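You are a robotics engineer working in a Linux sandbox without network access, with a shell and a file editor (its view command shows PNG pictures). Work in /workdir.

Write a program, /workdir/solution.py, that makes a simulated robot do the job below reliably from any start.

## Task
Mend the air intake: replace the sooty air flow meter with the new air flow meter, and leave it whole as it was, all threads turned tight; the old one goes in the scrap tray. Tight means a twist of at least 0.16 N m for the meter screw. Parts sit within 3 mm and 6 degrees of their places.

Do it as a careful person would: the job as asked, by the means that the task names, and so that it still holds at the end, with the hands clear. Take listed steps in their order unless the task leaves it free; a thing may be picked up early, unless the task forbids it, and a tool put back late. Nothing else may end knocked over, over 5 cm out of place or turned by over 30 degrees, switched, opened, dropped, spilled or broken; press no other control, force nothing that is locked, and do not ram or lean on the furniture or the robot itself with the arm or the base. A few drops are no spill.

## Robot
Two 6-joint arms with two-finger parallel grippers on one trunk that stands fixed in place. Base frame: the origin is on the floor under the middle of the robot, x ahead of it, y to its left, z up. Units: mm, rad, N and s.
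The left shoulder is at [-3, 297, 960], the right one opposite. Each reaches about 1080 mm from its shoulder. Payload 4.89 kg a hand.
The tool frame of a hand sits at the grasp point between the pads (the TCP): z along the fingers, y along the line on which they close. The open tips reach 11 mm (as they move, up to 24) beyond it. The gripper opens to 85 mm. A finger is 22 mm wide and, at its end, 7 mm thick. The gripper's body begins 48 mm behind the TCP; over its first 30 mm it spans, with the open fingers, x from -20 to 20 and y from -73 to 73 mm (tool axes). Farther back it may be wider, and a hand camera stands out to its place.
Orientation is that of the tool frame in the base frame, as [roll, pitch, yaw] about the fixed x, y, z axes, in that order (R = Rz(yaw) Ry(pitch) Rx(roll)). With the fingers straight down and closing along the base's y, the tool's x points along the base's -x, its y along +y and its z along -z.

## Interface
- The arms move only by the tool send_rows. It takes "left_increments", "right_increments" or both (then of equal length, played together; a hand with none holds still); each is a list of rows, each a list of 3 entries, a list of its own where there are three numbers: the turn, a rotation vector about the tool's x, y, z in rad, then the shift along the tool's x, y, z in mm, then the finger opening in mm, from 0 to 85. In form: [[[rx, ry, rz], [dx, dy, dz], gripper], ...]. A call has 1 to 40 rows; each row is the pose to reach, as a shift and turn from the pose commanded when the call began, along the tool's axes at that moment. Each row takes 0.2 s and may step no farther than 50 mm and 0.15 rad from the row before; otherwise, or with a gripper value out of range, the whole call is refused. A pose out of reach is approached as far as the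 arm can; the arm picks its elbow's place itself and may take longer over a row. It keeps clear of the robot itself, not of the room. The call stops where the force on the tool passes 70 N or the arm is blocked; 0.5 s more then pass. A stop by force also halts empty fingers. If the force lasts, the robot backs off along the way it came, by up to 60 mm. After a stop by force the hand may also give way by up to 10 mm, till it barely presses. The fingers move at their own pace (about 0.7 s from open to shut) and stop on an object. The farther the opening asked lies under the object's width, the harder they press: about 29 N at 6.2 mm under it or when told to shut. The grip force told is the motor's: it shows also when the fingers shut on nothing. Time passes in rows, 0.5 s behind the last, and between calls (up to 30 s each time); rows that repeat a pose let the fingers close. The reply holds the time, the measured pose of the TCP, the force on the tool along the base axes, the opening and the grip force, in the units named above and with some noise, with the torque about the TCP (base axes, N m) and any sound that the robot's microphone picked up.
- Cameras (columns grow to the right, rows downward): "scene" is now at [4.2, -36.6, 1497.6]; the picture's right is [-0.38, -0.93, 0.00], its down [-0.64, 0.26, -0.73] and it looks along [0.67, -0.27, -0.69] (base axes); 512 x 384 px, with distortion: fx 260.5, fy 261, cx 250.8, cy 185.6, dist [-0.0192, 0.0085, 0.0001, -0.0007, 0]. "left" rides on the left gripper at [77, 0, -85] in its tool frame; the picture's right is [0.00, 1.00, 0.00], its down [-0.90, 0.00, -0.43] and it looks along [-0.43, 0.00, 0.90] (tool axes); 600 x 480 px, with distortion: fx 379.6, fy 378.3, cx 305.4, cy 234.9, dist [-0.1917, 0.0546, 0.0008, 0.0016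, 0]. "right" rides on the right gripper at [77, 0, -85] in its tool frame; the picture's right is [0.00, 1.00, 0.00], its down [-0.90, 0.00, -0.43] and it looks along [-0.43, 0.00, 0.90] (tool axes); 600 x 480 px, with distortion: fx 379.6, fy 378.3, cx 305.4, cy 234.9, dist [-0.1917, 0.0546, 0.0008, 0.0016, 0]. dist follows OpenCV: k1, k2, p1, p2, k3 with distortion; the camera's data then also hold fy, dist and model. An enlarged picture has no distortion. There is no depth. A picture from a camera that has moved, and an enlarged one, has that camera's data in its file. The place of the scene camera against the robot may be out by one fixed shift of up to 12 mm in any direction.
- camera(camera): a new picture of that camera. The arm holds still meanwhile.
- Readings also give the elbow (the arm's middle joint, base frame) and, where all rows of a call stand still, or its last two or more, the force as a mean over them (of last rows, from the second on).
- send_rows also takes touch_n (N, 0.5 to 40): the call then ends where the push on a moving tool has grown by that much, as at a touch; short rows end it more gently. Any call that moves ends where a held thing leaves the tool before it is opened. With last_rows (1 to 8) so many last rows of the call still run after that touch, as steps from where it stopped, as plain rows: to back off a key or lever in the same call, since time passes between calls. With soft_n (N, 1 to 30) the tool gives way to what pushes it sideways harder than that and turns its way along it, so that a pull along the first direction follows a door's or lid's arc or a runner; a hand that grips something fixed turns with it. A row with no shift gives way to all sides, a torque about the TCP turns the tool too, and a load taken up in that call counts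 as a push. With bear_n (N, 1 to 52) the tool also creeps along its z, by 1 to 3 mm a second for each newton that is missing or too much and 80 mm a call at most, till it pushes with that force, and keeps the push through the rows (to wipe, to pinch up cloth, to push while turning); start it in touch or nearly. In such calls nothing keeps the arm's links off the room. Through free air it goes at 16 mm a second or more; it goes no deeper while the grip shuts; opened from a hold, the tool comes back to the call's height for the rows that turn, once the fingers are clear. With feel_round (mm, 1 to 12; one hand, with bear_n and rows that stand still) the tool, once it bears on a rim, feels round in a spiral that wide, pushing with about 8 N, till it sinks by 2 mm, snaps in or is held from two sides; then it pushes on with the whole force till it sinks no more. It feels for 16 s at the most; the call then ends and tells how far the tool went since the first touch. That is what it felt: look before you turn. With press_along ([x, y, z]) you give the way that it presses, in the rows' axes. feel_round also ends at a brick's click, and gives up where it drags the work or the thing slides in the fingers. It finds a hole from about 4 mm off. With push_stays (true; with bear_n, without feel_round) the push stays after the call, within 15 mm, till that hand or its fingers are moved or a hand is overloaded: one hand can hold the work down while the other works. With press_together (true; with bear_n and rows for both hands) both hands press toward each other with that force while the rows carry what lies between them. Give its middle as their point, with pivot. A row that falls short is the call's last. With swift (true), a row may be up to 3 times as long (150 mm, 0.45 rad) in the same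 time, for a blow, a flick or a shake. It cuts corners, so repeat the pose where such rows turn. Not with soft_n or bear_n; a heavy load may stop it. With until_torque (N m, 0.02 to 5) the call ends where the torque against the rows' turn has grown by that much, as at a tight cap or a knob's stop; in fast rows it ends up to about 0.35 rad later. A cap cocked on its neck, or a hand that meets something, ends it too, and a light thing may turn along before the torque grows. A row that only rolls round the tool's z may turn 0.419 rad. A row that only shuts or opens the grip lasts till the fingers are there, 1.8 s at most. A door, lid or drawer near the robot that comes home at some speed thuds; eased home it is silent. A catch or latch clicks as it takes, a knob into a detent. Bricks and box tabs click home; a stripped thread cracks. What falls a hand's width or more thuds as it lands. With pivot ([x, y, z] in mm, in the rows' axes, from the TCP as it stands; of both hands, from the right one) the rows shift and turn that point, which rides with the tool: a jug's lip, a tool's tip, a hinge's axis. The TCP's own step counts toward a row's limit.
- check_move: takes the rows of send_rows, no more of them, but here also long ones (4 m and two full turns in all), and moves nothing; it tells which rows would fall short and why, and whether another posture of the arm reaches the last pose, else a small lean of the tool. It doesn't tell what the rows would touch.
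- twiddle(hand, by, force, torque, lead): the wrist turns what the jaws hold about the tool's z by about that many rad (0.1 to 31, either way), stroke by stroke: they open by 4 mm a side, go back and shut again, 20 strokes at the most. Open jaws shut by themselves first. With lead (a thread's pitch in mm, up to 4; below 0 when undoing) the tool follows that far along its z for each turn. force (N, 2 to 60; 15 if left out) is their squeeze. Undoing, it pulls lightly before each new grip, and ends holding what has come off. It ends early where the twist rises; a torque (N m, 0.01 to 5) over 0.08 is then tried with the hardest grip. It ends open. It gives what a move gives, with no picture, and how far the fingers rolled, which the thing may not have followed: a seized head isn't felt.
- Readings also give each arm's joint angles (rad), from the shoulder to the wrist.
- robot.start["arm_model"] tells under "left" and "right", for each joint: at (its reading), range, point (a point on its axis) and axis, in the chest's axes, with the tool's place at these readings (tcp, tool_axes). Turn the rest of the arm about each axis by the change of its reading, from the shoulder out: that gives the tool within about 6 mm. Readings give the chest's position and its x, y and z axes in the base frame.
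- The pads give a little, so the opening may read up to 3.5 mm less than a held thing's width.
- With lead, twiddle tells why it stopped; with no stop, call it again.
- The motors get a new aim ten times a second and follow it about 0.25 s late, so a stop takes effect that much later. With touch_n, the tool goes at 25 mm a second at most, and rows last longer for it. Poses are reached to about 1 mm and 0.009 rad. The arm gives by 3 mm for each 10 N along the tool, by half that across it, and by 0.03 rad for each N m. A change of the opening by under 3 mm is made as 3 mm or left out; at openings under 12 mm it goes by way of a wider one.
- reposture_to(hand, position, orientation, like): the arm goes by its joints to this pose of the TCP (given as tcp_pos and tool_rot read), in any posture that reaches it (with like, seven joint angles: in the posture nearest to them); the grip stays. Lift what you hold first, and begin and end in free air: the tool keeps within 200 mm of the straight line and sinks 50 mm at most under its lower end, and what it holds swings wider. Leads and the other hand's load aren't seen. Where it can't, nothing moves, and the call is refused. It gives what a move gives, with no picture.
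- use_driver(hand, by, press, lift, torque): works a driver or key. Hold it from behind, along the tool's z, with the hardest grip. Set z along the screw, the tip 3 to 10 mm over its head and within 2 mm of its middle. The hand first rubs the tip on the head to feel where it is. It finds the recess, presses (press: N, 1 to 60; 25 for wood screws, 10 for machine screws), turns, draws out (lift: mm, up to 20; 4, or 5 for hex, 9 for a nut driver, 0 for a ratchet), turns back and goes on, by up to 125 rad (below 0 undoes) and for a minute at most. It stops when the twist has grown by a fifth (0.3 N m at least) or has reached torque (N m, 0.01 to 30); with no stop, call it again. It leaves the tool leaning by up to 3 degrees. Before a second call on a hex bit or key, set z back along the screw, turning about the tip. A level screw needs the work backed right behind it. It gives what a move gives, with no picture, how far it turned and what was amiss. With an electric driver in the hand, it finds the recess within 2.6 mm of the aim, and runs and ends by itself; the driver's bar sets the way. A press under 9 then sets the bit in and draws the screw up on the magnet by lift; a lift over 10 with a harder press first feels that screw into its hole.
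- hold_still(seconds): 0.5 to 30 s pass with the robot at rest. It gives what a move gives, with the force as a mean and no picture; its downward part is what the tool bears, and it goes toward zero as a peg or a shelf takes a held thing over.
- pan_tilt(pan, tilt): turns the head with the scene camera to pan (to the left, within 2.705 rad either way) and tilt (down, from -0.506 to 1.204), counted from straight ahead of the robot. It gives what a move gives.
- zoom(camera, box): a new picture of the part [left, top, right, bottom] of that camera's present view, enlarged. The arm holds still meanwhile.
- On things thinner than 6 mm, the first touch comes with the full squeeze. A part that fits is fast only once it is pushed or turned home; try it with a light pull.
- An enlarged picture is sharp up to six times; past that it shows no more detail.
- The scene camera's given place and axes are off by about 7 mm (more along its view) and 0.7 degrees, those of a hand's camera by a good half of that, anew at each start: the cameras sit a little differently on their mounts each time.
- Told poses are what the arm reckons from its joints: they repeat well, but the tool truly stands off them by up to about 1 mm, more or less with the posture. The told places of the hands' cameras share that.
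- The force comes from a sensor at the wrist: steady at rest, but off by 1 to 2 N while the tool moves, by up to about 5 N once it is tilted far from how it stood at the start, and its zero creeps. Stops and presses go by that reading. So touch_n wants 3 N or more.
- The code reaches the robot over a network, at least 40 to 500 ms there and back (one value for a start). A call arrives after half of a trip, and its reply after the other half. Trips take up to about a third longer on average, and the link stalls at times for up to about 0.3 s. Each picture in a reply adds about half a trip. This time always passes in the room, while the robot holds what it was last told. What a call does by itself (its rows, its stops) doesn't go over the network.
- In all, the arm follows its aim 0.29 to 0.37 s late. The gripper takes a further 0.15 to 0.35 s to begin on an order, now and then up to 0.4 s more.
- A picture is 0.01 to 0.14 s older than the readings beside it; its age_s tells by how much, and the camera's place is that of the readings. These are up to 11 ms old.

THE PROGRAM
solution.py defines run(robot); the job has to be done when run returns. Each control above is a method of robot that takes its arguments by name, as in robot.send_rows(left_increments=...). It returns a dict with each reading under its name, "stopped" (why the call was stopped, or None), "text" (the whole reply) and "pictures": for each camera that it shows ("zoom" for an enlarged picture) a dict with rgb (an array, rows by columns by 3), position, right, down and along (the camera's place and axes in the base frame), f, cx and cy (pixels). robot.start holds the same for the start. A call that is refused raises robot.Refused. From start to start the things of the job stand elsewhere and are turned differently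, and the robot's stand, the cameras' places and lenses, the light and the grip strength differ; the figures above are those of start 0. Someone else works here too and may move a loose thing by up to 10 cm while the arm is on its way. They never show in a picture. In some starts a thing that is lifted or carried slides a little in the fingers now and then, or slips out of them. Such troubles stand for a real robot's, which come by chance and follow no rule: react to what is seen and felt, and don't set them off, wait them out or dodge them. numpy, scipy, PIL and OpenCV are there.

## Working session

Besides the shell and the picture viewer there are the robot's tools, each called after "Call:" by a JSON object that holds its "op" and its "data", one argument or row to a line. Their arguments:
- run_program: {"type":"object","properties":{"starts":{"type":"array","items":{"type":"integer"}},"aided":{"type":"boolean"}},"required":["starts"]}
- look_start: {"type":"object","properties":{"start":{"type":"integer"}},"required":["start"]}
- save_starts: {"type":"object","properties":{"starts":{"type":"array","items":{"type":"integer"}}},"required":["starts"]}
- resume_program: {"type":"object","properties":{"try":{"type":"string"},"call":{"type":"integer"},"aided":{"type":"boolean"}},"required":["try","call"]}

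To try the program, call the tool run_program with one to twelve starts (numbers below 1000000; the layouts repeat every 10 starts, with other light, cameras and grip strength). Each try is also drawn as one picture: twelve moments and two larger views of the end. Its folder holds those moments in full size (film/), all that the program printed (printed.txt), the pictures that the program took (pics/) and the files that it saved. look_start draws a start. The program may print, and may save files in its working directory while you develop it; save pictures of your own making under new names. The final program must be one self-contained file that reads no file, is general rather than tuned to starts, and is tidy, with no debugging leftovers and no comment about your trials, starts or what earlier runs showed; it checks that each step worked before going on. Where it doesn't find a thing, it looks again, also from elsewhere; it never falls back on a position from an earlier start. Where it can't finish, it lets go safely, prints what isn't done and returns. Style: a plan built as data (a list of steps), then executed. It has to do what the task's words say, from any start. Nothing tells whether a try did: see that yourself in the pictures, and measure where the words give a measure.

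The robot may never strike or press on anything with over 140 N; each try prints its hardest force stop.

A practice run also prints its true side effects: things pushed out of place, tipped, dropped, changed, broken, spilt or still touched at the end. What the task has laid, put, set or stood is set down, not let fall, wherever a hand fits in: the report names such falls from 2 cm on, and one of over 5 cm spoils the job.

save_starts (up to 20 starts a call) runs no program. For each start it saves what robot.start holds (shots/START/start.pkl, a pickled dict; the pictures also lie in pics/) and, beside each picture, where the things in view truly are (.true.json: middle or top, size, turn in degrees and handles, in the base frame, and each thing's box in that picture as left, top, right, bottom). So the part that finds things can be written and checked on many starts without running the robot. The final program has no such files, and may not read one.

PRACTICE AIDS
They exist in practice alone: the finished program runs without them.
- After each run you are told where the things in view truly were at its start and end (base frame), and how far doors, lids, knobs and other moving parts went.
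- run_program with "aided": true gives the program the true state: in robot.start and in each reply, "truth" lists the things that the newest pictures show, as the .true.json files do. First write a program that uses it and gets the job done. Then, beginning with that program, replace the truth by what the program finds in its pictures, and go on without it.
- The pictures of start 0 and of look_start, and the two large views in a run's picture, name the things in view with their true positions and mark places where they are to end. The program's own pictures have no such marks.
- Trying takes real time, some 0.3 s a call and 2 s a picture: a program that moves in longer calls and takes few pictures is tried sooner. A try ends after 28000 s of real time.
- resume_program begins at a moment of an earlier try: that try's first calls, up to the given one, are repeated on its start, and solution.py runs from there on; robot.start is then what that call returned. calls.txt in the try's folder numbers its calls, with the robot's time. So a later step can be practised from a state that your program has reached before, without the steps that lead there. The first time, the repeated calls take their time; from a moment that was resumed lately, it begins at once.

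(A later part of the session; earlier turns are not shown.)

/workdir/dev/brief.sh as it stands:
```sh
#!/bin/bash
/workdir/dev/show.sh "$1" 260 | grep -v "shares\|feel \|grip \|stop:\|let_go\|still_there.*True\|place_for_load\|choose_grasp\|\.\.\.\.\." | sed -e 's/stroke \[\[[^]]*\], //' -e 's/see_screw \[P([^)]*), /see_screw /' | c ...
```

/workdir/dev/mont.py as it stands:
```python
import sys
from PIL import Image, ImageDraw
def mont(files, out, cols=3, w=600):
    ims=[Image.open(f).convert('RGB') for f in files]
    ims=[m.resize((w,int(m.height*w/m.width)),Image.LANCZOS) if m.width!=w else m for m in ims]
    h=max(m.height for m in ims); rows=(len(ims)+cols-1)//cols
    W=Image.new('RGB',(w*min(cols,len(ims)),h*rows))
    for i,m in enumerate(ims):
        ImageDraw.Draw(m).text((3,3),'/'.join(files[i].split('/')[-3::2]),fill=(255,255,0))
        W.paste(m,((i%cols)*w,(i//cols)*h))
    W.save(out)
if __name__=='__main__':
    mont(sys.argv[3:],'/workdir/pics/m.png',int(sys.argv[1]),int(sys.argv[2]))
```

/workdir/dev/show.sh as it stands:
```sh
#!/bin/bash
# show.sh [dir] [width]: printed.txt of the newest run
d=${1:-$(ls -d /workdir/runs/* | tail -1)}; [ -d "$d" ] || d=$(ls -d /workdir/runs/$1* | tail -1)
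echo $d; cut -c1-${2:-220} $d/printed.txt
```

Call:
{"op": "run_program", "data": {
  "starts": [60,62,64,66,67],
  "aided": true
}}

```text
start 60: the program ran to its end; ended at 954 s after 509 calls; force stops 0; side effects: none; picture: runs/037_start60/film.png
truly, at the start (base frame, mm): new air flow meter middle [630.0, -182.0, 777.0], turned 97.0 degrees; meter screw middle [799.0, -247.0, 837.0], turned -45.0 degrees; meter screw middle [822.0, -293.0, 837.0], turned -45.0 degrees; sooty air flow meter middle [816.0, -265.0, 822.0], turned -45.0 degrees; scrap tray top [926.0, -513.0, 744.0], turned -47.0 degrees; meter stand middle [615.0, -119.0, 765.0], turned -34.0 degrees; leaflet middle [929.0, -25.0, 873.0], turned -29.0 degrees
truly, at the end (base frame, mm): new air flow meter middle [816.0, -265.0, 822.0], turned -45.0 degrees; meter screw middle [799.0, -247.0, 838.0], turned -118.0 degrees; meter screw middle [822.0, -293.0, 838.0], turned -133.0 degrees; sooty air flow meter middle [926.0, -512.0, 758.0], turned 59.0 degrees; scrap tray top [926.0, -513.0, 744.0], turned -47.0 degrees

[ 493  927.3] still_stands [rack] -> True  
[ 494  927.3] see_handle [] -> P([30.55  0.63 98.81] y-179.9 t160.7)  
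[ 497  936.6]      stop: stopped in row 32 (right hand): the force on the tool changed by as much as was asked; the commanded pose now lies on the row's line, as far along as the tool g
[ 497  936.6] feel [P([1029.95 -396.16  839.45] y153.6 t160.0), 5.00, 2.50] -> 8.05 r p=[1029.8 -396.1  847.5] f=[ 0.1 -0.3  0.9] m=[ 0.09 -0.04  0.  ] w=26.6 q5=0.36 
[ 498  938.1]   grip [40.60] -> 40.70 r p=[1029.8 -396.1  847.4] f=[-0.6 -0.1  0.5] m=[ 0.08 -0.06  0.01] w=40.7 q5=0.36 
[ 499  939.9] let_go [] -> None  
[ 505  946.6] find_near [driver] -> P([1033.56 -398.06  744.41] y-25.3 t0.3)  
[ 505  946.6]      shares [0.95]
[ 505  946.6] ==== 16 take the hands clear
[ 509  954.3] end
....................................................................................................................................................................................................................................................................................................................................................................................................................................................................................................................................................................................................................................................................................................................................................................................................................................................................................................................................................................................................................................................................................................................................................................................................................................................................................................................................................................................................................................................................................................................................................................................................................................................................................................................................................................

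start 62: the program ran to its end; ended at 956 s after 802 calls; force stops 0; side effects: none; picture: runs/037_start62/film.png
truly, at the start (base frame, mm): new air flow meter middle [893.0, 50.0, 755.0], turned -134.0 degrees; meter screw middle [893.0, -223.0, 837.0], turned -45.0 degrees; sooty air flow meter middle [887.0, -195.0, 822.0], turned -45.0 degrees; scrap tray top [966.0, -405.0, 744.0], turned -33.0 degrees; meter stand middle [772.0, 24.0, 765.0], turned -38.0 degrees
truly, at the end (base frame, mm): new air flow meter middle [495.0, 37.0, 754.0], turned -91.0 degrees; sooty air flow meter middle [887.0, -195.0, 822.0], turned -45.0 degrees; scrap tray top [966.0, -405.0, 744.0], turned -33.0 degrees; meter stand middle [772.0, 24.0, 765.0], turned -38.0 degrees; leaflet middle [1144.0, 37.0, 873.0], turned -37.0 degrees; green screwdriver middle [1069.0, -260.0, 808.0], turned -47.0 degrees; tool stand middle [1054.0, -274.0, 770.0], turned -47.0 degrees
e RAISED the new meter is not to be found
[ 802  955.3]        shares [0.03, 0.1, 0.04, 0.04, 0.06, 0.07, 0.0, 0.01, 0.0, 0.0, 0.0, 0.0, 0.06, 0.04, 0.03, 0.12, 0.02, 0.03, 0.06, 0.07, 0.03, 0.04, 0.04, 0.06, 0.08, 0.07, 0.08, 0.07, 0.15, 0.06, 0.04, 0.04, 0.07, 0.1, 0.07, 0.06, 0.14, 0.09, 0.08, 0.1, 0.2, 0.12]
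[ 802  955.3] find_near RAISED the new meter is not to be found
[ 802  955.3]      shares [0.03, 0.1, 0.04, 0.04, 0.06, 0.07, 0.0, 0.01, 0.0, 0.0, 0.0, 0.0, 0.06, 0.04, 0.03, 0.12, 0.02, 0.03, 0.06, 0.07, 0.03, 0.04, 0.04, 0.06, 0.08, 0.07, 0.08, 0.07, 0.15, 0.06, 0.04, 0.04, 0.07, 0.1, 0.07, 0.06, 0.14, 0.09, 0.08, 0.1, 0.2, 0.12]
stand the new meter in the meter stand: the new meter is not to be found
[ 802  955.3] FAILED stand the new meter in the meter stand
[ 802  955.3] end
....................................................................................................................................................................................................................................................................................................................................................................................................................................................................................................................................................................................................................................................................................................................................................................................................................................................................................................................................................................................................................................................................................................................................................................................................................................................................................................................................................................................................................................................................................................................................................................................................................................................................................................................................................................

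start 64: the program ran to its end; ended at 975 s after 504 calls; force stops 0; side effects: none; picture: runs/037_start64/film.png
truly, at the start (base frame, mm): new air flow meter middle [706.0, -135.0, 757.0], turned 83.0 degrees; meter screw middle [834.0, -212.0, 837.0], turned -45.0 degrees; sooty air flow meter middle [851.0, -230.0, 822.0], turned -45.0 degrees; scrap tray top [954.0, -499.0, 744.0], turned -49.0 degrees; meter stand middle [661.0, -74.0, 765.0], turned -45.0 degrees
truly, at the end (base frame, mm): new air flow meter middle [852.0, -230.0, 822.0], turned -45.0 degrees; meter screw middle [834.0, -212.0, 837.0], turned -123.0 degrees; meter screw middle [858.0, -258.0, 838.0], turned -97.0 degrees; sooty air flow meter middle [955.0, -499.0, 758.0], turned 29.0 degrees; scrap tray top [954.0, -499.0, 744.0], turned -49.0 degrees

[ 488  951.7] still_stands [rack] -> True  
[ 489  951.7] see_handle [] -> P([38.36 -0.59 98.3 ] y-179.9 t156.5)  
[ 492  960.4]      stop: stopped in row 31 (right hand): the force on the tool changed by as much as was asked; the commanded pose now lies on the row's line, as far along as the tool g
[ 492  960.4] feel [P([1041.61 -320.19  842.18] y158.9 t156.5), 5.00, 2.50] -> 8.82 r p=[1041.8 -320.6  851. ] f=[ 0.7  1.3 -1.4] m=[-0.22  0.01 -0.12] w=26.8 q5=0.34 
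[ 493  961.7]   grip [40.80] -> 40.90 r p=[1041.8 -320.6  851. ] f=[ 0.3  0.9 -2. ] m=[-0.16 -0.03 -0.08] w=40.9 q5=0.34 
[ 494  963.4] let_go [] -> None  
[ 500  968.2] find_near [driver] -> P([1045.18 -321.98  745.27] y-19.0 t0.4)  
[ 500  968.2]      shares [0.91]
[ 500  968.2] ==== 16 take the hands clear
[ 504  975.4] end
....................................................................................................................................................................................................................................................................................................................................................................................................................................................................................................................................................................................................................................................................................................................................................................................................................................................................................................................................................................................................................................................................................................................................................................................................................................................................................................................................................................................................................................................................................................................................................................................................................................................................................................................................................................

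start 66: the program ran to its end; ended at 978 s after 515 calls; force stops 0; side effects: none; picture: runs/037_start66/film.png
truly, at the start (base frame, mm): new air flow meter middle [571.0, -18.0, 757.0], turned -1.0 degrees; meter screw middle [799.0, -248.0, 837.0], turned -45.0 degrees; meter screw middle [822.0, -294.0, 837.0], turned -45.0 degrees; sooty air flow meter middle [816.0, -265.0, 822.0], turned -45.0 degrees; scrap tray top [985.0, -486.0, 744.0], turned -10.0 degrees; meter stand middle [626.0, -110.0, 765.0], turned -45.0 degrees; leaflet middle [911.0, 22.0, 873.0], turned -35.0 degrees
truly, at the end (base frame, mm): new air flow meter middle [816.0, -265.0, 822.0], turned -45.0 degrees; meter screw middle [799.0, -248.0, 838.0], turned 64.0 degrees; meter screw middle [822.0, -294.0, 838.0], turned -146.0 degrees; sooty air flow meter middle [984.0, -486.0, 758.0], turned 90.0 degrees; scrap tray top [985.0, -486.0, 744.0], turned -10.0 degrees
)  
[ 499  952.4] still_stands [rack] -> True  
[ 500  952.4] see_handle [] -> P([42.46 -0.24 97.19] y-117.5 t153.9)  
[ 503  961.1]      stop: stopped in row 32 (right hand): the force on the tool changed by as much as was asked; the commanded pose now lies on the row's line, as far along as the tool g
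[ 503  961.1] feel [P([1039.19 -294.55  843.92] y-163.5 t155.0), 5.00, 2.50] -> 7.67 r p=[1040.  -294.7  851.6] f=[0.7 1.7 1.8] m=[-0.22  0.09 -0.05] w=27.2 q5=-0.30 
[ 504  962.5]   grip [41.20] -> 41.30 r p=[1040.  -294.7  851.6] f=[0.3 1.8 0.6] m=[-0.23  0.05 -0.06] w=41.3 q5=-0.30 
[ 505  964.3] let_go [] -> None  
[ 511  970.2] find_near [driver] -> P([1042.68 -293.27  745.38] y-41.7 t0.2)  
[ 511  970.2]      shares [0.79]
[ 511  970.2] ==== 16 take the hands clear
[ 515  977.5] end
....................................................................................................................................................................................................................................................................................................................................................................................................................................................................................................................................................................................................................................................................................................................................................................................................................................................................................................................................................................................................................................................................................................................................................................................................................................................................................................................................................................................................................................................................................................................................................................................................................................................................................................................................................................

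start 67: the program ran to its end; ended at 352 s after 386 calls; force stops 0; side effects: meter driver is still touched; picture: runs/037_start67/film.png
truly, at the start (base frame, mm): new air flow meter middle [667.0, -104.0, 757.0], turned -103.0 degrees; meter screw middle [870.0, -177.0, 837.0], turned -45.0 degrees; sooty air flow meter middle [887.0, -194.0, 822.0], turned -45.0 degrees; scrap tray top [973.0, -417.0, 744.0], turned -37.0 degrees; meter stand middle [726.0, -33.0, 765.0], turned -72.0 degrees
truly, at the end (base frame, mm): new air flow meter middle [689.0, -47.0, 777.0], turned 120.0 degrees; meter screw middle [870.0, -177.0, 837.0], turned -45.0 degrees; sooty air flow meter middle [887.0, -194.0, 822.0], turned -45.0 degrees; scrap tray top [973.0, -417.0, 744.0], turned -37.0 degrees; green screwdriver middle [556.0, 137.0, 870.0], turned 31.0 degrees; meter stand middle [726.0, -33.0, 765.0], turned -72.0 degrees
s allow a turn about the tool's z of: [2.094, -4.014] | chest position: [0.1, -0.0, 960.0] | chest axes: [[1.0, 0.0, 0.0], [0.0, 1.0, 0.0], [0.0, 0.0, 1.0]] | head pan, tilt: [-0.063, 0.693]
[ 386  351.4]   CHECK right hand would fall short: row 1 (row 1: the arm would meet the other arm; short by 4.0 mm and 0.035 rad; no clear posture reaches the last pose from here; it does with the tool turned by [0.052, 0.262, 0.0] rad about the base axes) goal P([516.05 145.22 997.11] y168.3 t144.0) at P([515.9 142.8 994.6] y170.7 t145.5) [0.87 0.52 1.5  2.33 2.09 0.96]
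[ 386  351.4] find_near RAISED the right arm does not reach [516. 145. 997.]
[ 386  351.4]      shares []
undo the first screw: the right arm does not reach [516. 145. 997.]
[ 386  351.4] FAILED undo the first screw
[ 386  351.4] end
....................................................................................................................................................................................................................................................................................................................................................................................................................................................................................................................................................................................................................................................................................................................................................................................................................................................................................................................................................................................................................................................................................................................................................................................................................................................................................................................................................................................................................................................................................................................................................................................................................................................................................................................................................................
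```

```bash
cd /workdir; dev/brief.sh 037_start62 200 | head -50; dev/brief.sh 037_start67 300 | sed -n '/==== 7/,$p' | head -20; for s in 60 64 66; do dev/brief.sh 037_start$s 200 | grep -v "^\[" ; dev/brief.sh 037_start$s 200 | grep "RAISED\|SOUND\|check_move\|False" | head -12; done
```

```text
/workdir/runs/037_start62
[   0    0.0] ==== 0 look over the bench
[   6    3.9] survey [] -> None {'left arm': P([0. 0. 0.] y0.0 t0.0), 'bench': P([777.62  41.   740.43] y0.0 t0.0), 'stand': P([777.62  41.   740.43] y141.8 t0.0), 'intake': P([ 881.47 -182.33  835.43
[   6    3.9] ==== 1 calibrate the hand's camera
[  27   30.6] calibrate [] -> None mount [ 0.45 -0.12  0.12] [ 3.66 -2.6  -9.62] {'left arm': P([0. 0. 0.] y0.0 t0.0), 'bench': P([772.26  24.62 740.1 ] y0.0 t0.0), 'stand': P([772.26  24.62 740.1 ] y
[  27   30.6] ==== 2 find the old meter in the intake
[  33   40.4]   see_screw 0, 20.00] -> [ 869.85 -176.51  845.37]  
[  39   47.5]   see_screw 1, 20.00] -> [ 893.19 -222.73  844.65]  
[  40   47.5] find_seat [] -> [[ 869.85 -176.51  845.37], [ 893.19 -222.73  844.65]]  
[  40   47.5] ==== 3 stand the new meter in the meter stand
[  52   57.8]   find_loose [new meter] -> P([903.63  49.04 765.19] y-133.7 t65.9)  cpu 3.1
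[  52   57.8] find_near [new meter] -> P([903.63  49.04 765.19] y-133.7 t65.9)  cpu 3.1
[  57   70.2] take [new meter, G(w16.0 z[-0.6  0.8  0. ] y[-0.8 -0.6  0. ])] -> None  
[  61   80.0] lay_handier RAISED the new meter met something on its way down
stand the new meter in the meter stand: the new meter met something on its way down
[  62   82.1] recover [] -> None  
stand the new meter in the meter stand: the new meter slipped out of the fingers
[  65   87.4] recover [] -> None  
[ 153  187.4]   find_loose RAISED the new meter is not to be found
[ 153  187.4] find_near RAISED the new meter is not to be found
stand the new meter in the meter stand: the new meter is not to be found
[ 154  191.9] recover [] -> None  
[ 243  291.4]   find_loose RAISED the new meter is not to be found
[ 243  291.4] find_near RAISED the new meter is not to be found
stand the new meter in the meter stand: the new meter is not to be found
[ 244  295.6] recover [] -> None  
[ 334  399.4]   find_loose RAISED the new meter is not to be found
[ 334  399.4] find_near RAISED the new meter is not to be found
stand the new meter in the meter stand: the new meter is not to be found
[ 335  403.9] recover [] -> None  
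[ 433  519.8]   find_loose RAISED the new meter is not to be found
[ 433  519.8] find_near RAISED the new meter is not to be found
stand the new meter in the meter stand: the new meter is not to be found
[ 434  522.2] recover [] -> None  
[ 532  640.2]   find_loose RAISED the new meter is not to be found
[ 532  640.2] find_near RAISED the new meter is not to be found
stand the new meter in the meter stand: the new meter is not to be found
[ 533  642.6] recover [] -> None  
[ 622  745.3]   find_loose RAISED the new meter is not to be found
[ 622  745.3] find_near RAISED the new meter is not to be found
stand the new meter in the meter stand: the new meter is not to be found
[ 623  749.6] recover [] -> None  
[ 712  853.7]   find_loose RAISED the new meter is not to be found
[ 712  853.7] find_near RAISED the new meter is not to be found
stand the new meter in the meter stand: the new meter is not to be found
[ 713  856.1] recover [] -> None  
[ 802  955.3]   find_loose RAISED the new meter is not to be found
[ 802  955.3] find_near RAISED the new meter is not to be found
stand the new meter in the meter stand: the new meter is not to be found
[ 802  955.3] FAILED stand the new meter in the meter stand
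[  98  154.3] ==== 7 undo the first screw
[ 103  158.9]   check_move False P([525.57 164.16 997.11] y138.3 t144.0) right hand would fall short: row 9, 10 (row 9: the arm would meet the other arm; short by 5.0 mm and 0.227 rad; no clear posture reaches the last pose from here; it does with the tool tur
[ 104  158.9]   check_move False P([525.57 164.16 997.11] y138.3 t144.0) right hand would fall short: row 10, 11, 12 (row 10: the arm would meet the other arm; short by 5.0 mm and 0.227 rad; no clear posture reaches the last pose from here; it does with the to
[ 105  158.9]   check_move False P([525.57 164.16 997.11] y138.3 t144.0) right hand would fall short: row 10, 11, 12 (row 10: the arm would meet the other arm; short by 5.0 mm and 0.227 rad; no clear posture reaches the last pose from here; it does with the to
[ 106  158.9]   check_move False P([525.57 164.16 997.11] y138.3 t144.0) right hand would fall short: row 10, 11, 12 (row 10: the arm would meet the other arm; short by 5.0 mm and 0.227 rad; no clear posture reaches the last pose from here; it does with the to
[ 107  158.9]   check_move False P([525.57 164.16 997.11] y138.3 t144.0) right hand would fall short: row 10, 11, 12 (row 10: the arm would meet the other arm; short by 3.0 mm and 0.105 rad; no clear posture reaches the last pose from here; it does with the to
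[ 108  158.9]   check_move False P([525.57 164.16 997.11] y138.3 t144.0) right hand would fall short: row 10, 11, 12 (row 10: the arm would meet the other arm; short by 12.0 mm and 0.227 rad; no clear posture reaches the last pose from here; it does with the t
[ 109  158.9]   check_move False P([525.57 164.16 997.11] y138.3 t144.0) right hand would fall short: row 10, 11, 12 (row 10: the arm would meet the other arm; short by 11.0 mm and 0.244 rad; no clear posture reaches the last pose from here; it does with the t
[ 110  158.9]   check_move False P([525.57 164.16 997.11] y138.3 t144.0) right hand would fall short: row 10, 11, 12 (row 10: the arm would meet the other arm; short by 6.0 mm and 0.14 rad; no clear posture reaches the last pose from here; it does with the too
[ 111  158.9]   check_move False P([525.57 164.16 997.11] y138.3 t144.0) right hand would fall short: row 9, 10 (row 9: the arm would meet the other arm; short by 5.0 mm and 0.227 rad; no clear posture reaches the last pose from here; it does with the tool tur
[ 112  158.9]   check_move False P([525.57 164.16 997.11] y138.3 t144.0) right hand would fall short: row 10, 11, 12 (row 10: the arm would meet the other arm; short by 5.0 mm and 0.227 rad; no clear posture reaches the last pose from here; it does with the to
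[ 113  158.9]   check_move False P([525.57 164.16 997.11] y138.3 t144.0) right hand would fall short: row 10, 11, 12 (row 10: the arm would meet the other arm; short by 5.0 mm and 0.227 rad; no clear posture reaches the last pose from here; it does with the to
[ 114  158.9]   check_move False P([525.57 164.16 997.11] y138.3 t144.0) right hand would fall short: row 10, 11, 12 (row 10: the arm would meet the other arm; short by 5.0 mm and 0.227 rad; no clear posture reaches the last pose from here; it does with the to
[ 115  158.9]   check_move False P([525.57 164.16 997.11] y138.3 t144.0) right hand would fall short: row 10, 11, 12 (row 10: the arm would meet the other arm; short by 3.0 mm and 0.105 rad; no clear posture reaches the last pose from here; it does with the to
[ 116  158.9]   check_move False P([525.57 164.16 997.11] y138.3 t144.0) right hand would fall short: row 10, 11, 12 (row 10: the arm would meet the other arm; short by 13.0 mm and 0.175 rad; no clear posture reaches the last pose from here; it does with the t
[ 117  158.9]   check_move False P([525.57 164.16 997.11] y138.3 t144.0) right hand would fall short: row 10, 11, 12 (row 10: the arm would meet the other arm; short by 12.0 mm and 0.227 rad; no clear posture reaches the last pose from here; it does with the t
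[ 118  158.9]   check_move False P([525.57 164.16 997.11] y138.3 t144.0) right hand would fall short: row 10, 11, 12 (row 10: the arm would meet the other arm; short by 11.0 mm and 0.244 rad; no clear posture reaches the last pose from here; it does with the t
[ 119  158.9]   check_move False P([525.57 164.16 997.11] y138.3 t144.0) right hand would fall short: row 10, 11, 12 (row 10: the arm would meet the other arm; short by 6.0 mm and 0.14 rad; no clear posture reaches the last pose from here; it does with the too
[ 122  169.6]   LAST REPLY clock: 169.6 | left_tcp_pos: [552.3, 144.1, 845.4] | left_tool_rot: [3.14, 1.129, 2.092] | left_contact_force: [-0.5, -1.4, -4.0] | left_moment: [-0.3, -0.34, 0.23] | left_width: 5.6 | left_finger_force: 32.1 | left_joint angles: [-0
[ 123  169.6]   CHECK right hand would fall short: row 1 (row 1: the arm would meet the other arm; short by 2.0 mm and 0.052 rad; no clear posture reaches the last pose from here; it does with the tool turned by [0.052, 0.262, 0.0] rad about the base axes) goa
/workdir/runs/037_start60
[ 109  162.5]   check_move False P([394.    48.85 996.47] y140.4 t144.0) right hand would fall short: row 10 (row 10: the arm would meet the other arm; short by 5.0 mm and 0.227 rad; no clear posture 
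[ 110  162.5]   check_move False P([394.    48.85 996.47] y140.4 t144.0) right hand would fall short: row 11, 12 (row 11: the arm would meet the other arm; short by 5.0 mm and 0.227 rad; no clear post
[ 111  162.5]   check_move False P([394.    48.85 996.47] y140.4 t144.0) right hand would fall short: row 11, 12 (row 11: the arm would meet the other arm; short by 5.0 mm and 0.227 rad; no clear post
[ 112  162.5]   check_move False P([394.    48.85 996.47] y140.4 t144.0) right hand would fall short: row 11, 12 (row 11: the arm would meet the other arm; short by 6.0 mm and 0.279 rad; no clear post
[ 113  162.5]   check_move False P([394.    48.85 996.47] y140.4 t144.0) right hand would fall short: row 10, 11, 12 (row 10: the arm would meet the other arm; short by 2.0 mm and 0.07 rad; no clear p
[ 114  162.5]   check_move False P([394.    48.85 996.47] y140.4 t144.0) right hand would fall short: row 11, 12 (row 11: the arm would meet the other arm; short by 6.0 mm and 0.279 rad; no clear post
[ 115  162.5]   check_move False P([394.    48.85 996.47] y140.4 t144.0) right hand would fall short: row 10, 11, 12 (row 10: the arm would meet the other arm; short by 2.0 mm and 0.07 rad; no clear p
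[ 116  162.5]   check_move False P([394.    48.85 996.47] y140.4 t144.0) right hand would fall short: row 10 (row 10: the arm would meet the other arm; short by 5.0 mm and 0.227 rad; no clear posture 
[ 117  162.5]   check_move False P([394.    48.85 996.47] y140.4 t144.0) right hand would fall short: row 11, 12 (row 11: the arm would meet the other arm; short by 5.0 mm and 0.227 rad; no clear post
[ 118  162.5]   check_move False P([394.    48.85 996.47] y140.4 t144.0) right hand would fall short: row 11, 12 (row 11: the arm would meet the other arm; short by 5.0 mm and 0.227 rad; no clear post
[ 119  162.5]   check_move False P([394.    48.85 996.47] y140.4 t144.0) right hand would fall short: row 11, 12 (row 11: the arm would meet the other arm; short by 6.0 mm and 0.279 rad; no clear post
[ 120  162.5]   check_move False P([394.    48.85 996.47] y140.4 t144.0) right hand would fall short: row 10, 11, 12 (row 10: the arm would meet the other arm; short by 2.0 mm and 0.07 rad; no clear p
/workdir/runs/037_start64
stand the new meter in the meter stand: the hand cannot get at the new meter
drive the second screw tight: the driver has shifted in the fingers
[ 299  541.0] tray_holds_meter [] -> False  
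[ 304  554.0]      SOUND: heard: pop
[ 330  607.9]      SOUND: heard: snap
/workdir/runs/037_start66
drive the second screw tight: the driver has shifted in the fingers
[ 282  518.2] tray_holds_meter [] -> False  
[ 287  533.7]      SOUND: heard: pop
[ 290  539.5] still_stands [tray] -> False  
[ 318  589.6]      SOUND: heard: snap
```

View /workdir/runs/037_start62/film.png

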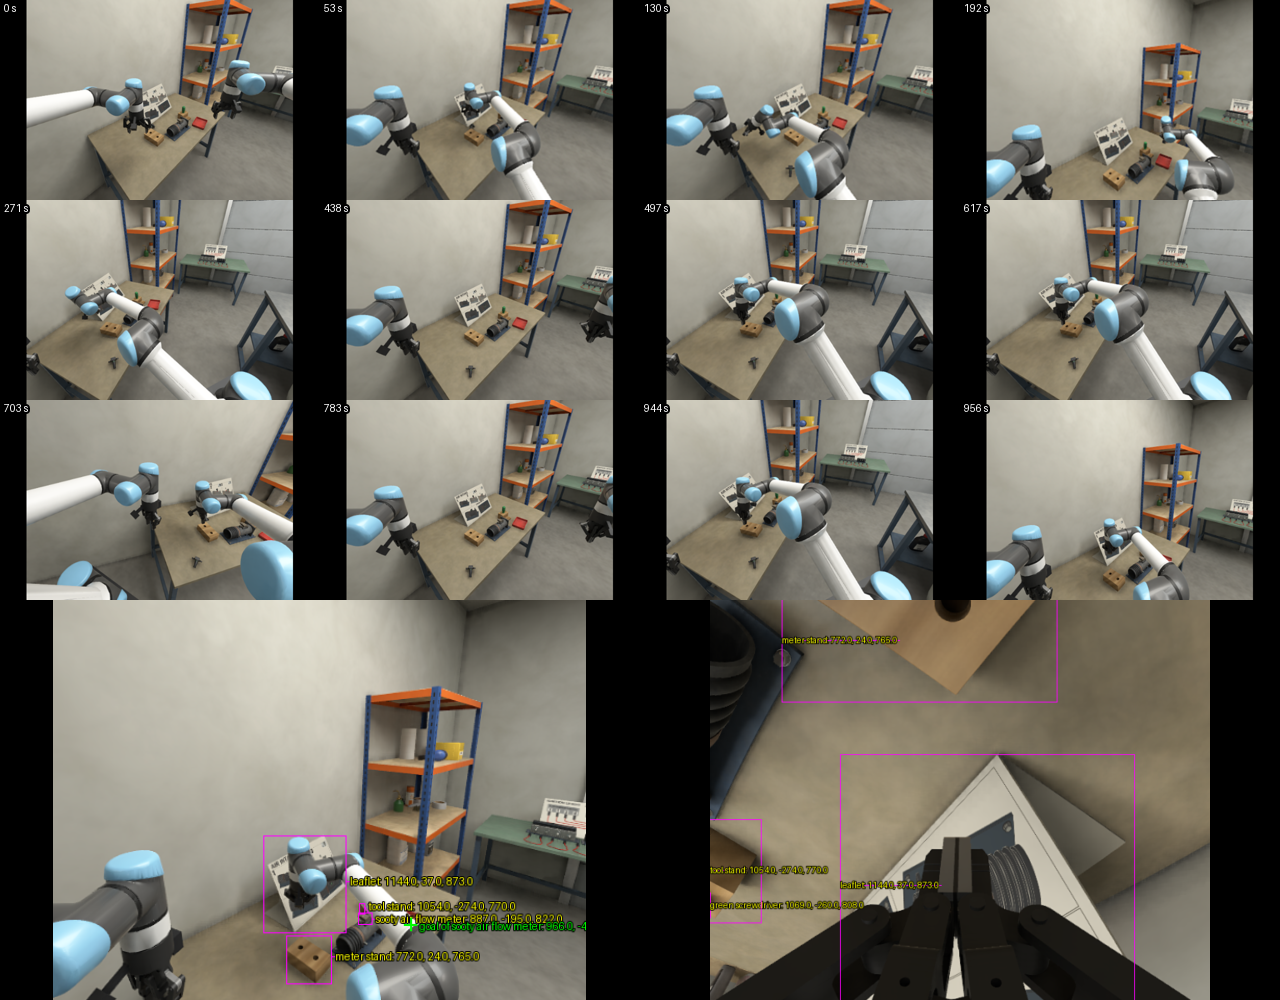

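```bash
cd /workdir; dev/show.sh 037_start62 240 | sed -n '/==== 3/,$p' | head -24; ls runs/037_start62/pics/*.png | wc -l; cd runs/037_start62/pics; ls *.png | sed -n 14,50p | tr '\n' ' '; python3 /workdir/dev/mont.py 6 250 $(ls *.png | sed -n 17,52p)
```

```text
[  40   47.5] ==== 3 stand the new meter in the meter stand
[  52   57.8]   find_loose [new meter] -> P([903.63  49.04 765.19] y-133.7 t65.9)  cpu 3.1
[  52   57.8]        shares [0.8, 0.47, 0.37, 0.29, 0.34, 0.42]
[  52   57.8] find_near [new meter] -> P([903.63  49.04 765.19] y-133.7 t65.9)  cpu 3.1
[  52   57.8]      shares [0.8, 0.47, 0.37, 0.29, 0.34, 0.42]
[  52   57.8] choose_grasp  -> G(w16.0 z[-0.6  0.8  0. ] y[-0.8 -0.6  0. ])  
[  55   65.3]   still_there [new meter] -> True  
[  55   65.3]        shares [0.9]
[  56   68.6]   feel [P([884.02  59.25 776.63] y155.3 t155.7), 6.00, 5.00] -> -0.50 r p=[883.9  58.6 776.2] f=[-0.8 -0.6  0.9] m=[ 0.12 -0.07  0.07] w=30.4 q5=0.88 
[  57   70.2]   grip [0.00] -> 17.20 r p=[884.   58.6 776.6] f=[-0.3 -0.7  1.2] m=[ 0.12 -0.02  0.05] w=17.2 q5=0.87 
[  57   70.2] take [new meter, G(w16.0 z[-0.6  0.8  0. ] y[-0.8 -0.6  0. ])] -> None  
[  58   73.6] feel [P([883.99  58.97 841.54] y155.4 t155.7), 15.00, 5.00] -> 0.04 r p=[884.1  59.  841.5] f=[ 0.1 -0.7 -0.2] m=[0.13 0.   0.03] w=17.2 q5=0.88 
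[  58   73.6] place_for_load  -> None  
[  58   73.6]   place_for_load  -> None  
[  58   73.6]   place_for_load  -> P([672.31 -99.31 763.94] y171.2 t67.0)  
[  61   80.0]        stop: stopped in row 11 (right hand): the force on the tool changed by as much as was asked; the commanded pose now lies on the row's line, as far along as the tool g
[  61   80.0]   feel [P([669.6  -77.77 767.34] y98.4 t157.0), 5.00, 2.50] -> 22.87 r p=[669.4 -76.7 790.2] f=[ 1.2 -0.2  1.1] m=[ 0.13  0.16 -0.06] w=16.8 q5=1.91 
[  61   80.0] lay_handier RAISED the new meter met something on its way down
stand the new meter in the meter stand: the new meter met something on its way down
[  62   82.1] recover [] -> None  
[  64   85.3]    stop: stopped in row 12 (right hand): the held thing left the tool; the commanded pose is now the measured one
stand the new meter in the meter stand: the new meter slipped out of the fingers
[  65   87.4] recover [] -> None  
[ 153  187.4]   find_loose RAISED the new meter is not to be found
292
038_zoom.png 041_zoom.png 045_zoom.png 046_zoom.png 049_right.png 053_zoom.png 056_zoom.png 059_zoom.png 063_zoom.png 080_right.png 084_zoom.png 087_zoom.png 091_zoom.png 094_right.png 098_right.png 102_right.png 105_scene.png 106_zoom.png 110_zoom.png 113_zoom.png 116_zoom.png 120_zoom.png 123_zoom.png 127_zoom.png 129_scene.png 130_zoom.png 133_zoom.png 136_zoom.png 139_zoom.png 143_zoom.png 146_zoom.png 149_zoom.png 152_scene.png 153_zoom.png 156_zoom.png 159_zoom.png 163_zoom.png 
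```

View /workdir/pics/m.png

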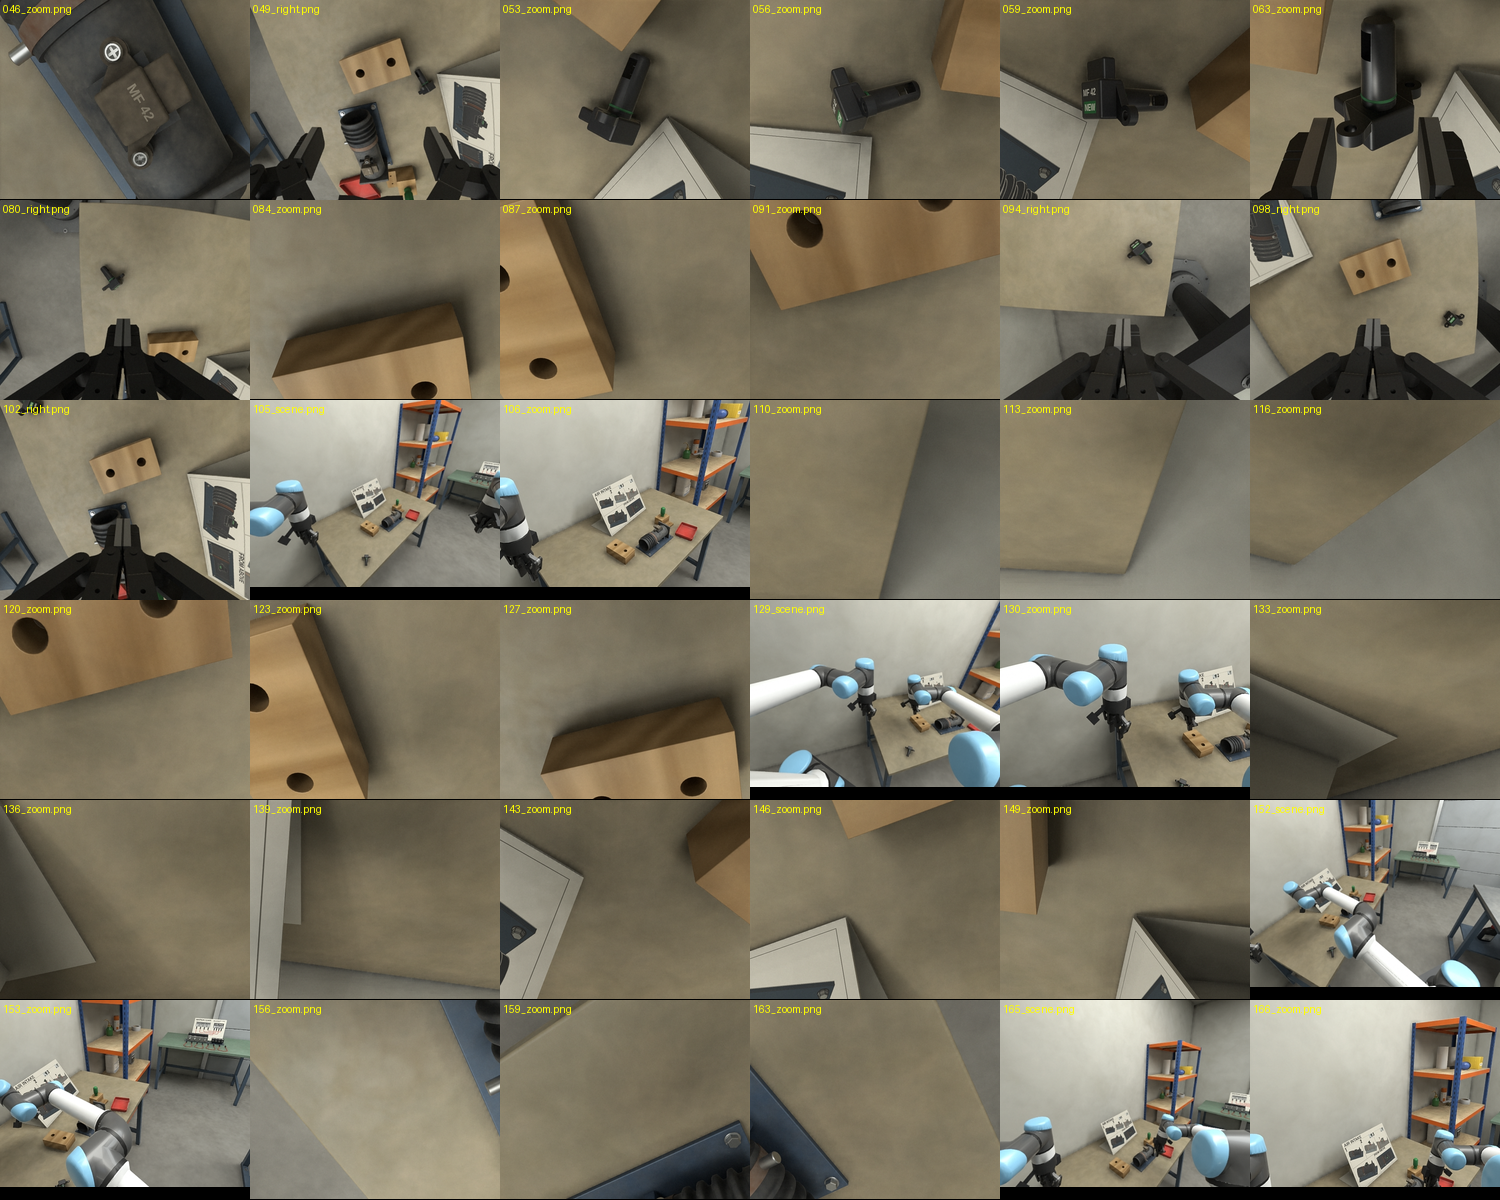

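```bash
cd /workdir/dev; ls -la; wc -l p*.py; ls /workdir/runs | tail -20
```

```text
total 55304
drwxr-xr-x 3 agent agent     4096 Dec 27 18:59 .
drwxr-xr-x 7 agent agent     4096 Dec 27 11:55 ..
-rw-r--r-- 1 agent agent     3524 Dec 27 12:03 base.py
-rwxr-xr-x 1 agent agent      249 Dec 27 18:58 brief.sh
-rw-r--r-- 1 agent agent      795 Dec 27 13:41 build.py
-rw-r--r-- 1 agent agent      758 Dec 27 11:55 e1.py
-rw-r--r-- 1 agent agent     1171 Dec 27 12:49 e10.py
-rw-r--r-- 1 agent agent     2214 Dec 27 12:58 e11.py
-rw-r--r-- 1 agent agent     3181 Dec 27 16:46 e12.py
-rw-r--r-- 1 agent agent      982 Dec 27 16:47 e13.py
-rw-r--r-- 1 agent agent     6771 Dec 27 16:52 e14.py
-rw-r--r-- 1 agent agent      622 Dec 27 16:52 e15.py
-rw-r--r-- 1 agent agent     2862 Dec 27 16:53 e16.py
-rw-r--r-- 1 agent agent      493 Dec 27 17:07 e17.py
-rw-r--r-- 1 agent agent     3088 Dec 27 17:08 e18.py
-rw-r--r-- 1 agent agent     3036 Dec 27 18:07 e19.py
-rw-r--r-- 1 agent agent      499 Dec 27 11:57 e2.py
-rw-r--r-- 1 agent agent    12899 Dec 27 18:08 e20.py
-rw-r--r-- 1 agent agent     8481 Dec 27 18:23 e21.py
-rw-r--r-- 1 agent agent     1066 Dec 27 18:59 e22.py
-rw-r--r-- 1 agent agent     1134 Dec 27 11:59 e3.py
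-rw-r--r-- 1 agent agent     1726 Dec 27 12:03 e4.py
-rw-r--r-- 1 agent agent      934 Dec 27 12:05 e5.py
-rw-r--r-- 1 agent agent      789 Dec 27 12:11 e6.py
-rw-r--r-- 1 agent agent     1499 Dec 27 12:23 e7.py
-rw-r--r-- 1 agent agent     1075 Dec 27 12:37 e8.py
-rw-r--r-- 1 agent agent     1533 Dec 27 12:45 e9.py
-rw-r--r-- 1 agent agent      303 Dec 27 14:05 ed.py
-rw-r--r-- 1 agent agent      483 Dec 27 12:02 kin2.py
-rw-r--r-- 1 agent agent     2142 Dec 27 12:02 kin_test.py
-rw-r--r-- 1 agent agent     3089 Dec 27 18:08 lib.py
-rw-r--r-- 1 agent agent      634 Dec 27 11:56 mont.py
-rw-r--r-- 1 agent agent      176 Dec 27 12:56 mount16.npy
-rw-r--r-- 1 agent agent      176 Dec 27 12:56 mount2.npy
-rw-r--r-- 1 agent agent      176 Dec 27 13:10 mount20.npy
-rw-r--r-- 1 agent agent      176 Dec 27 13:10 mount21.npy
-rw-r--r-- 1 agent agent      176 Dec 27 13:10 mount22.npy
-rw-r--r-- 1 agent agent      176 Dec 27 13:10 mount23.npy
-rw-r--r-- 1 agent agent      176 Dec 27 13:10 mount24.npy
-rw-r--r-- 1 agent agent      176 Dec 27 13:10 mount25.npy
-rw-r--r-- 1 agent agent      176 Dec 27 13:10 mount26.npy
-rw-r--r-- 1 agent agent      176 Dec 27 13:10 mount27.npy
-rw-r--r-- 1 agent agent      176 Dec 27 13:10 mount28.npy
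-rw-r--r-- 1 agent agent      176 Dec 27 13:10 mount29.npy
-rw-r--r-- 1 agent agent      176 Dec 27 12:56 mount4.npy
-rw-r--r-- 1 agent agent      176 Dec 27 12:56 mount5.npy
drwxr-xr-x 2 agent agent     4096 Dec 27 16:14 old
-rw-r--r-- 1 agent agent      320 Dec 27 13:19 p00_head.py
-rw-r--r-- 1 agent agent    11856 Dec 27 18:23 p10_arm.py
-rw-r--r-- 1 agent agent     8330 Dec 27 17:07 p20_view.py
-rw-r--r-- 1 agent agent     1829 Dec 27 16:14 p25_eye.py
-rw-r--r-- 1 agent agent    14243 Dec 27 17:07 p30_shape.py
-rw-r--r-- 1 agent agent     7811 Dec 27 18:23 p35_things.py
-rw-r--r-- 1 agent agent     8486 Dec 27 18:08 p40_room.py
-rw-r--r-- 1 agent agent    23866 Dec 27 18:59 p50_sight.py
-rw-r--r-- 1 agent agent    15180 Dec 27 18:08 p60_job.py
-rw-r--r-- 1 agent agent     6603 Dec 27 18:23 p62_driver.py
-rw-r--r-- 1 agent agent     8398 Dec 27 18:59 p64_screws.py
-rw-r--r-- 1 agent agent     1973 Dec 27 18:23 p90_plan.py
-rw-r--r-- 1 agent agent      288 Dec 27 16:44 pose_029_start42.pkl
-rw-r--r-- 1 agent agent      288 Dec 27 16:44 pose_029_start43.pkl
-rwxr-xr-x 1 agent agent      207 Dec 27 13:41 show.sh
-rw-r--r-- 1 agent agent     1093 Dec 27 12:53 t1.py
-rw-r--r-- 1 agent agent     1094 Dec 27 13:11 t10.py
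-rw-r--r-- 1 agent agent     2987 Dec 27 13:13 t11.py
-rw-r--r-- 1 agent agent     2424 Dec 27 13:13 t12.py
-rw-r--r-- 1 agent agent     1219 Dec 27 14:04 t13.py
-rw-r--r-- 1 agent agent      538 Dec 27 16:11 t14.py
-rw-r--r-- 1 agent agent     1536 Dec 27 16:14 t15.py
-rw-r--r-- 1 agent agent      499 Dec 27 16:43 t16.py
-rw-r--r-- 1 agent agent     1597 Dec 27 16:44 t17.py
-rw-r--r-- 1 agent agent      794 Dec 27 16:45 t18.py
-rw-r--r-- 1 agent agent     1391 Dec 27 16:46 t19.py
-rw-r--r-- 1 agent agent     1366 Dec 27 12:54 t2.py
-rw-r--r-- 1 agent agent      813 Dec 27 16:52 t20.py
-rw-r--r-- 1 agent agent      667 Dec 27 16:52 t21.py
-rw-r--r-- 1 agent agent      822 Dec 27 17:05 t22.py
-rw-r--r-- 1 agent agent      226 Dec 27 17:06 t23.py
-rw-r--r-- 1 agent agent     2141 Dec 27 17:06 t24.py
-rw-r--r-- 1 agent agent     1657 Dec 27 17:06 t25.py
-rw-r--r-- 1 agent agent      704 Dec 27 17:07 t26.py
-rw-r--r-- 1 agent agent     1047 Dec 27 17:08 t27.py
-rw-r--r-- 1 agent agent     1324 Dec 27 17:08 t28.py
-rw-r--r-- 1 agent agent      611 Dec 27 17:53 t29.py
-rw-r--r-- 1 agent agent     2390 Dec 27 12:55 t3.py
-rw-r--r-- 1 agent agent      810 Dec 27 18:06 t30.py
-rw-r--r-- 1 agent agent      994 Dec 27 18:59 t31.py
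-rw-r--r-- 1 agent agent      879 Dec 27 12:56 t4.py
-rw-r--r-- 1 agent agent      289 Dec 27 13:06 t5.py
-rw-r--r-- 1 agent agent     1080 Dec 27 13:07 t6.py
-rw-r--r-- 1 agent agent     1591 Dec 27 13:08 t7.py
-rw-r--r-- 1 agent agent     1831 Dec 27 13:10 t8.py
-rw-r--r-- 1 agent agent      407 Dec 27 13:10 t9.py
-rw-r--r-- 1 agent agent 56106004 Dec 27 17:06 triples.pkl
-rw-r--r-- 1 agent agent     1975 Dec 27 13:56 x1.py
-rw-r--r-- 1 agent agent      536 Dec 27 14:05 x2.py
-rw-r--r-- 1 agent agent      951 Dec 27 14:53 x3.py
-rw-r--r-- 1 agent agent      668 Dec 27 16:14 x4.py
-rw-r--r-- 1 agent agent      468 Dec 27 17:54 x5.py
-rw-r--r-- 1 agent agent     6916 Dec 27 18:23 xdev.py
-rw-r--r-- 1 agent agent     2785 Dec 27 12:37 xtra.py
    12 p00_head.py
   303 p10_arm.py
   192 p20_view.py
    41 p25_eye.py
   280 p30_shape.py
   146 p35_things.py
   176 p40_room.py
   427 p50_sight.py
   308 p60_job.py
   130 p62_driver.py
   171 p64_screws.py
    51 p90_plan.py
  2237 total
030_start48
030_start49
031_start44
031_start48
031_start54
032_start50
032_start52
032_start53
032_start57
032_start58
032_start59
033_start50
034_start58
035_start58
036_start58
037_start60
037_start62
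037_start64
037_start66
037_start67
```

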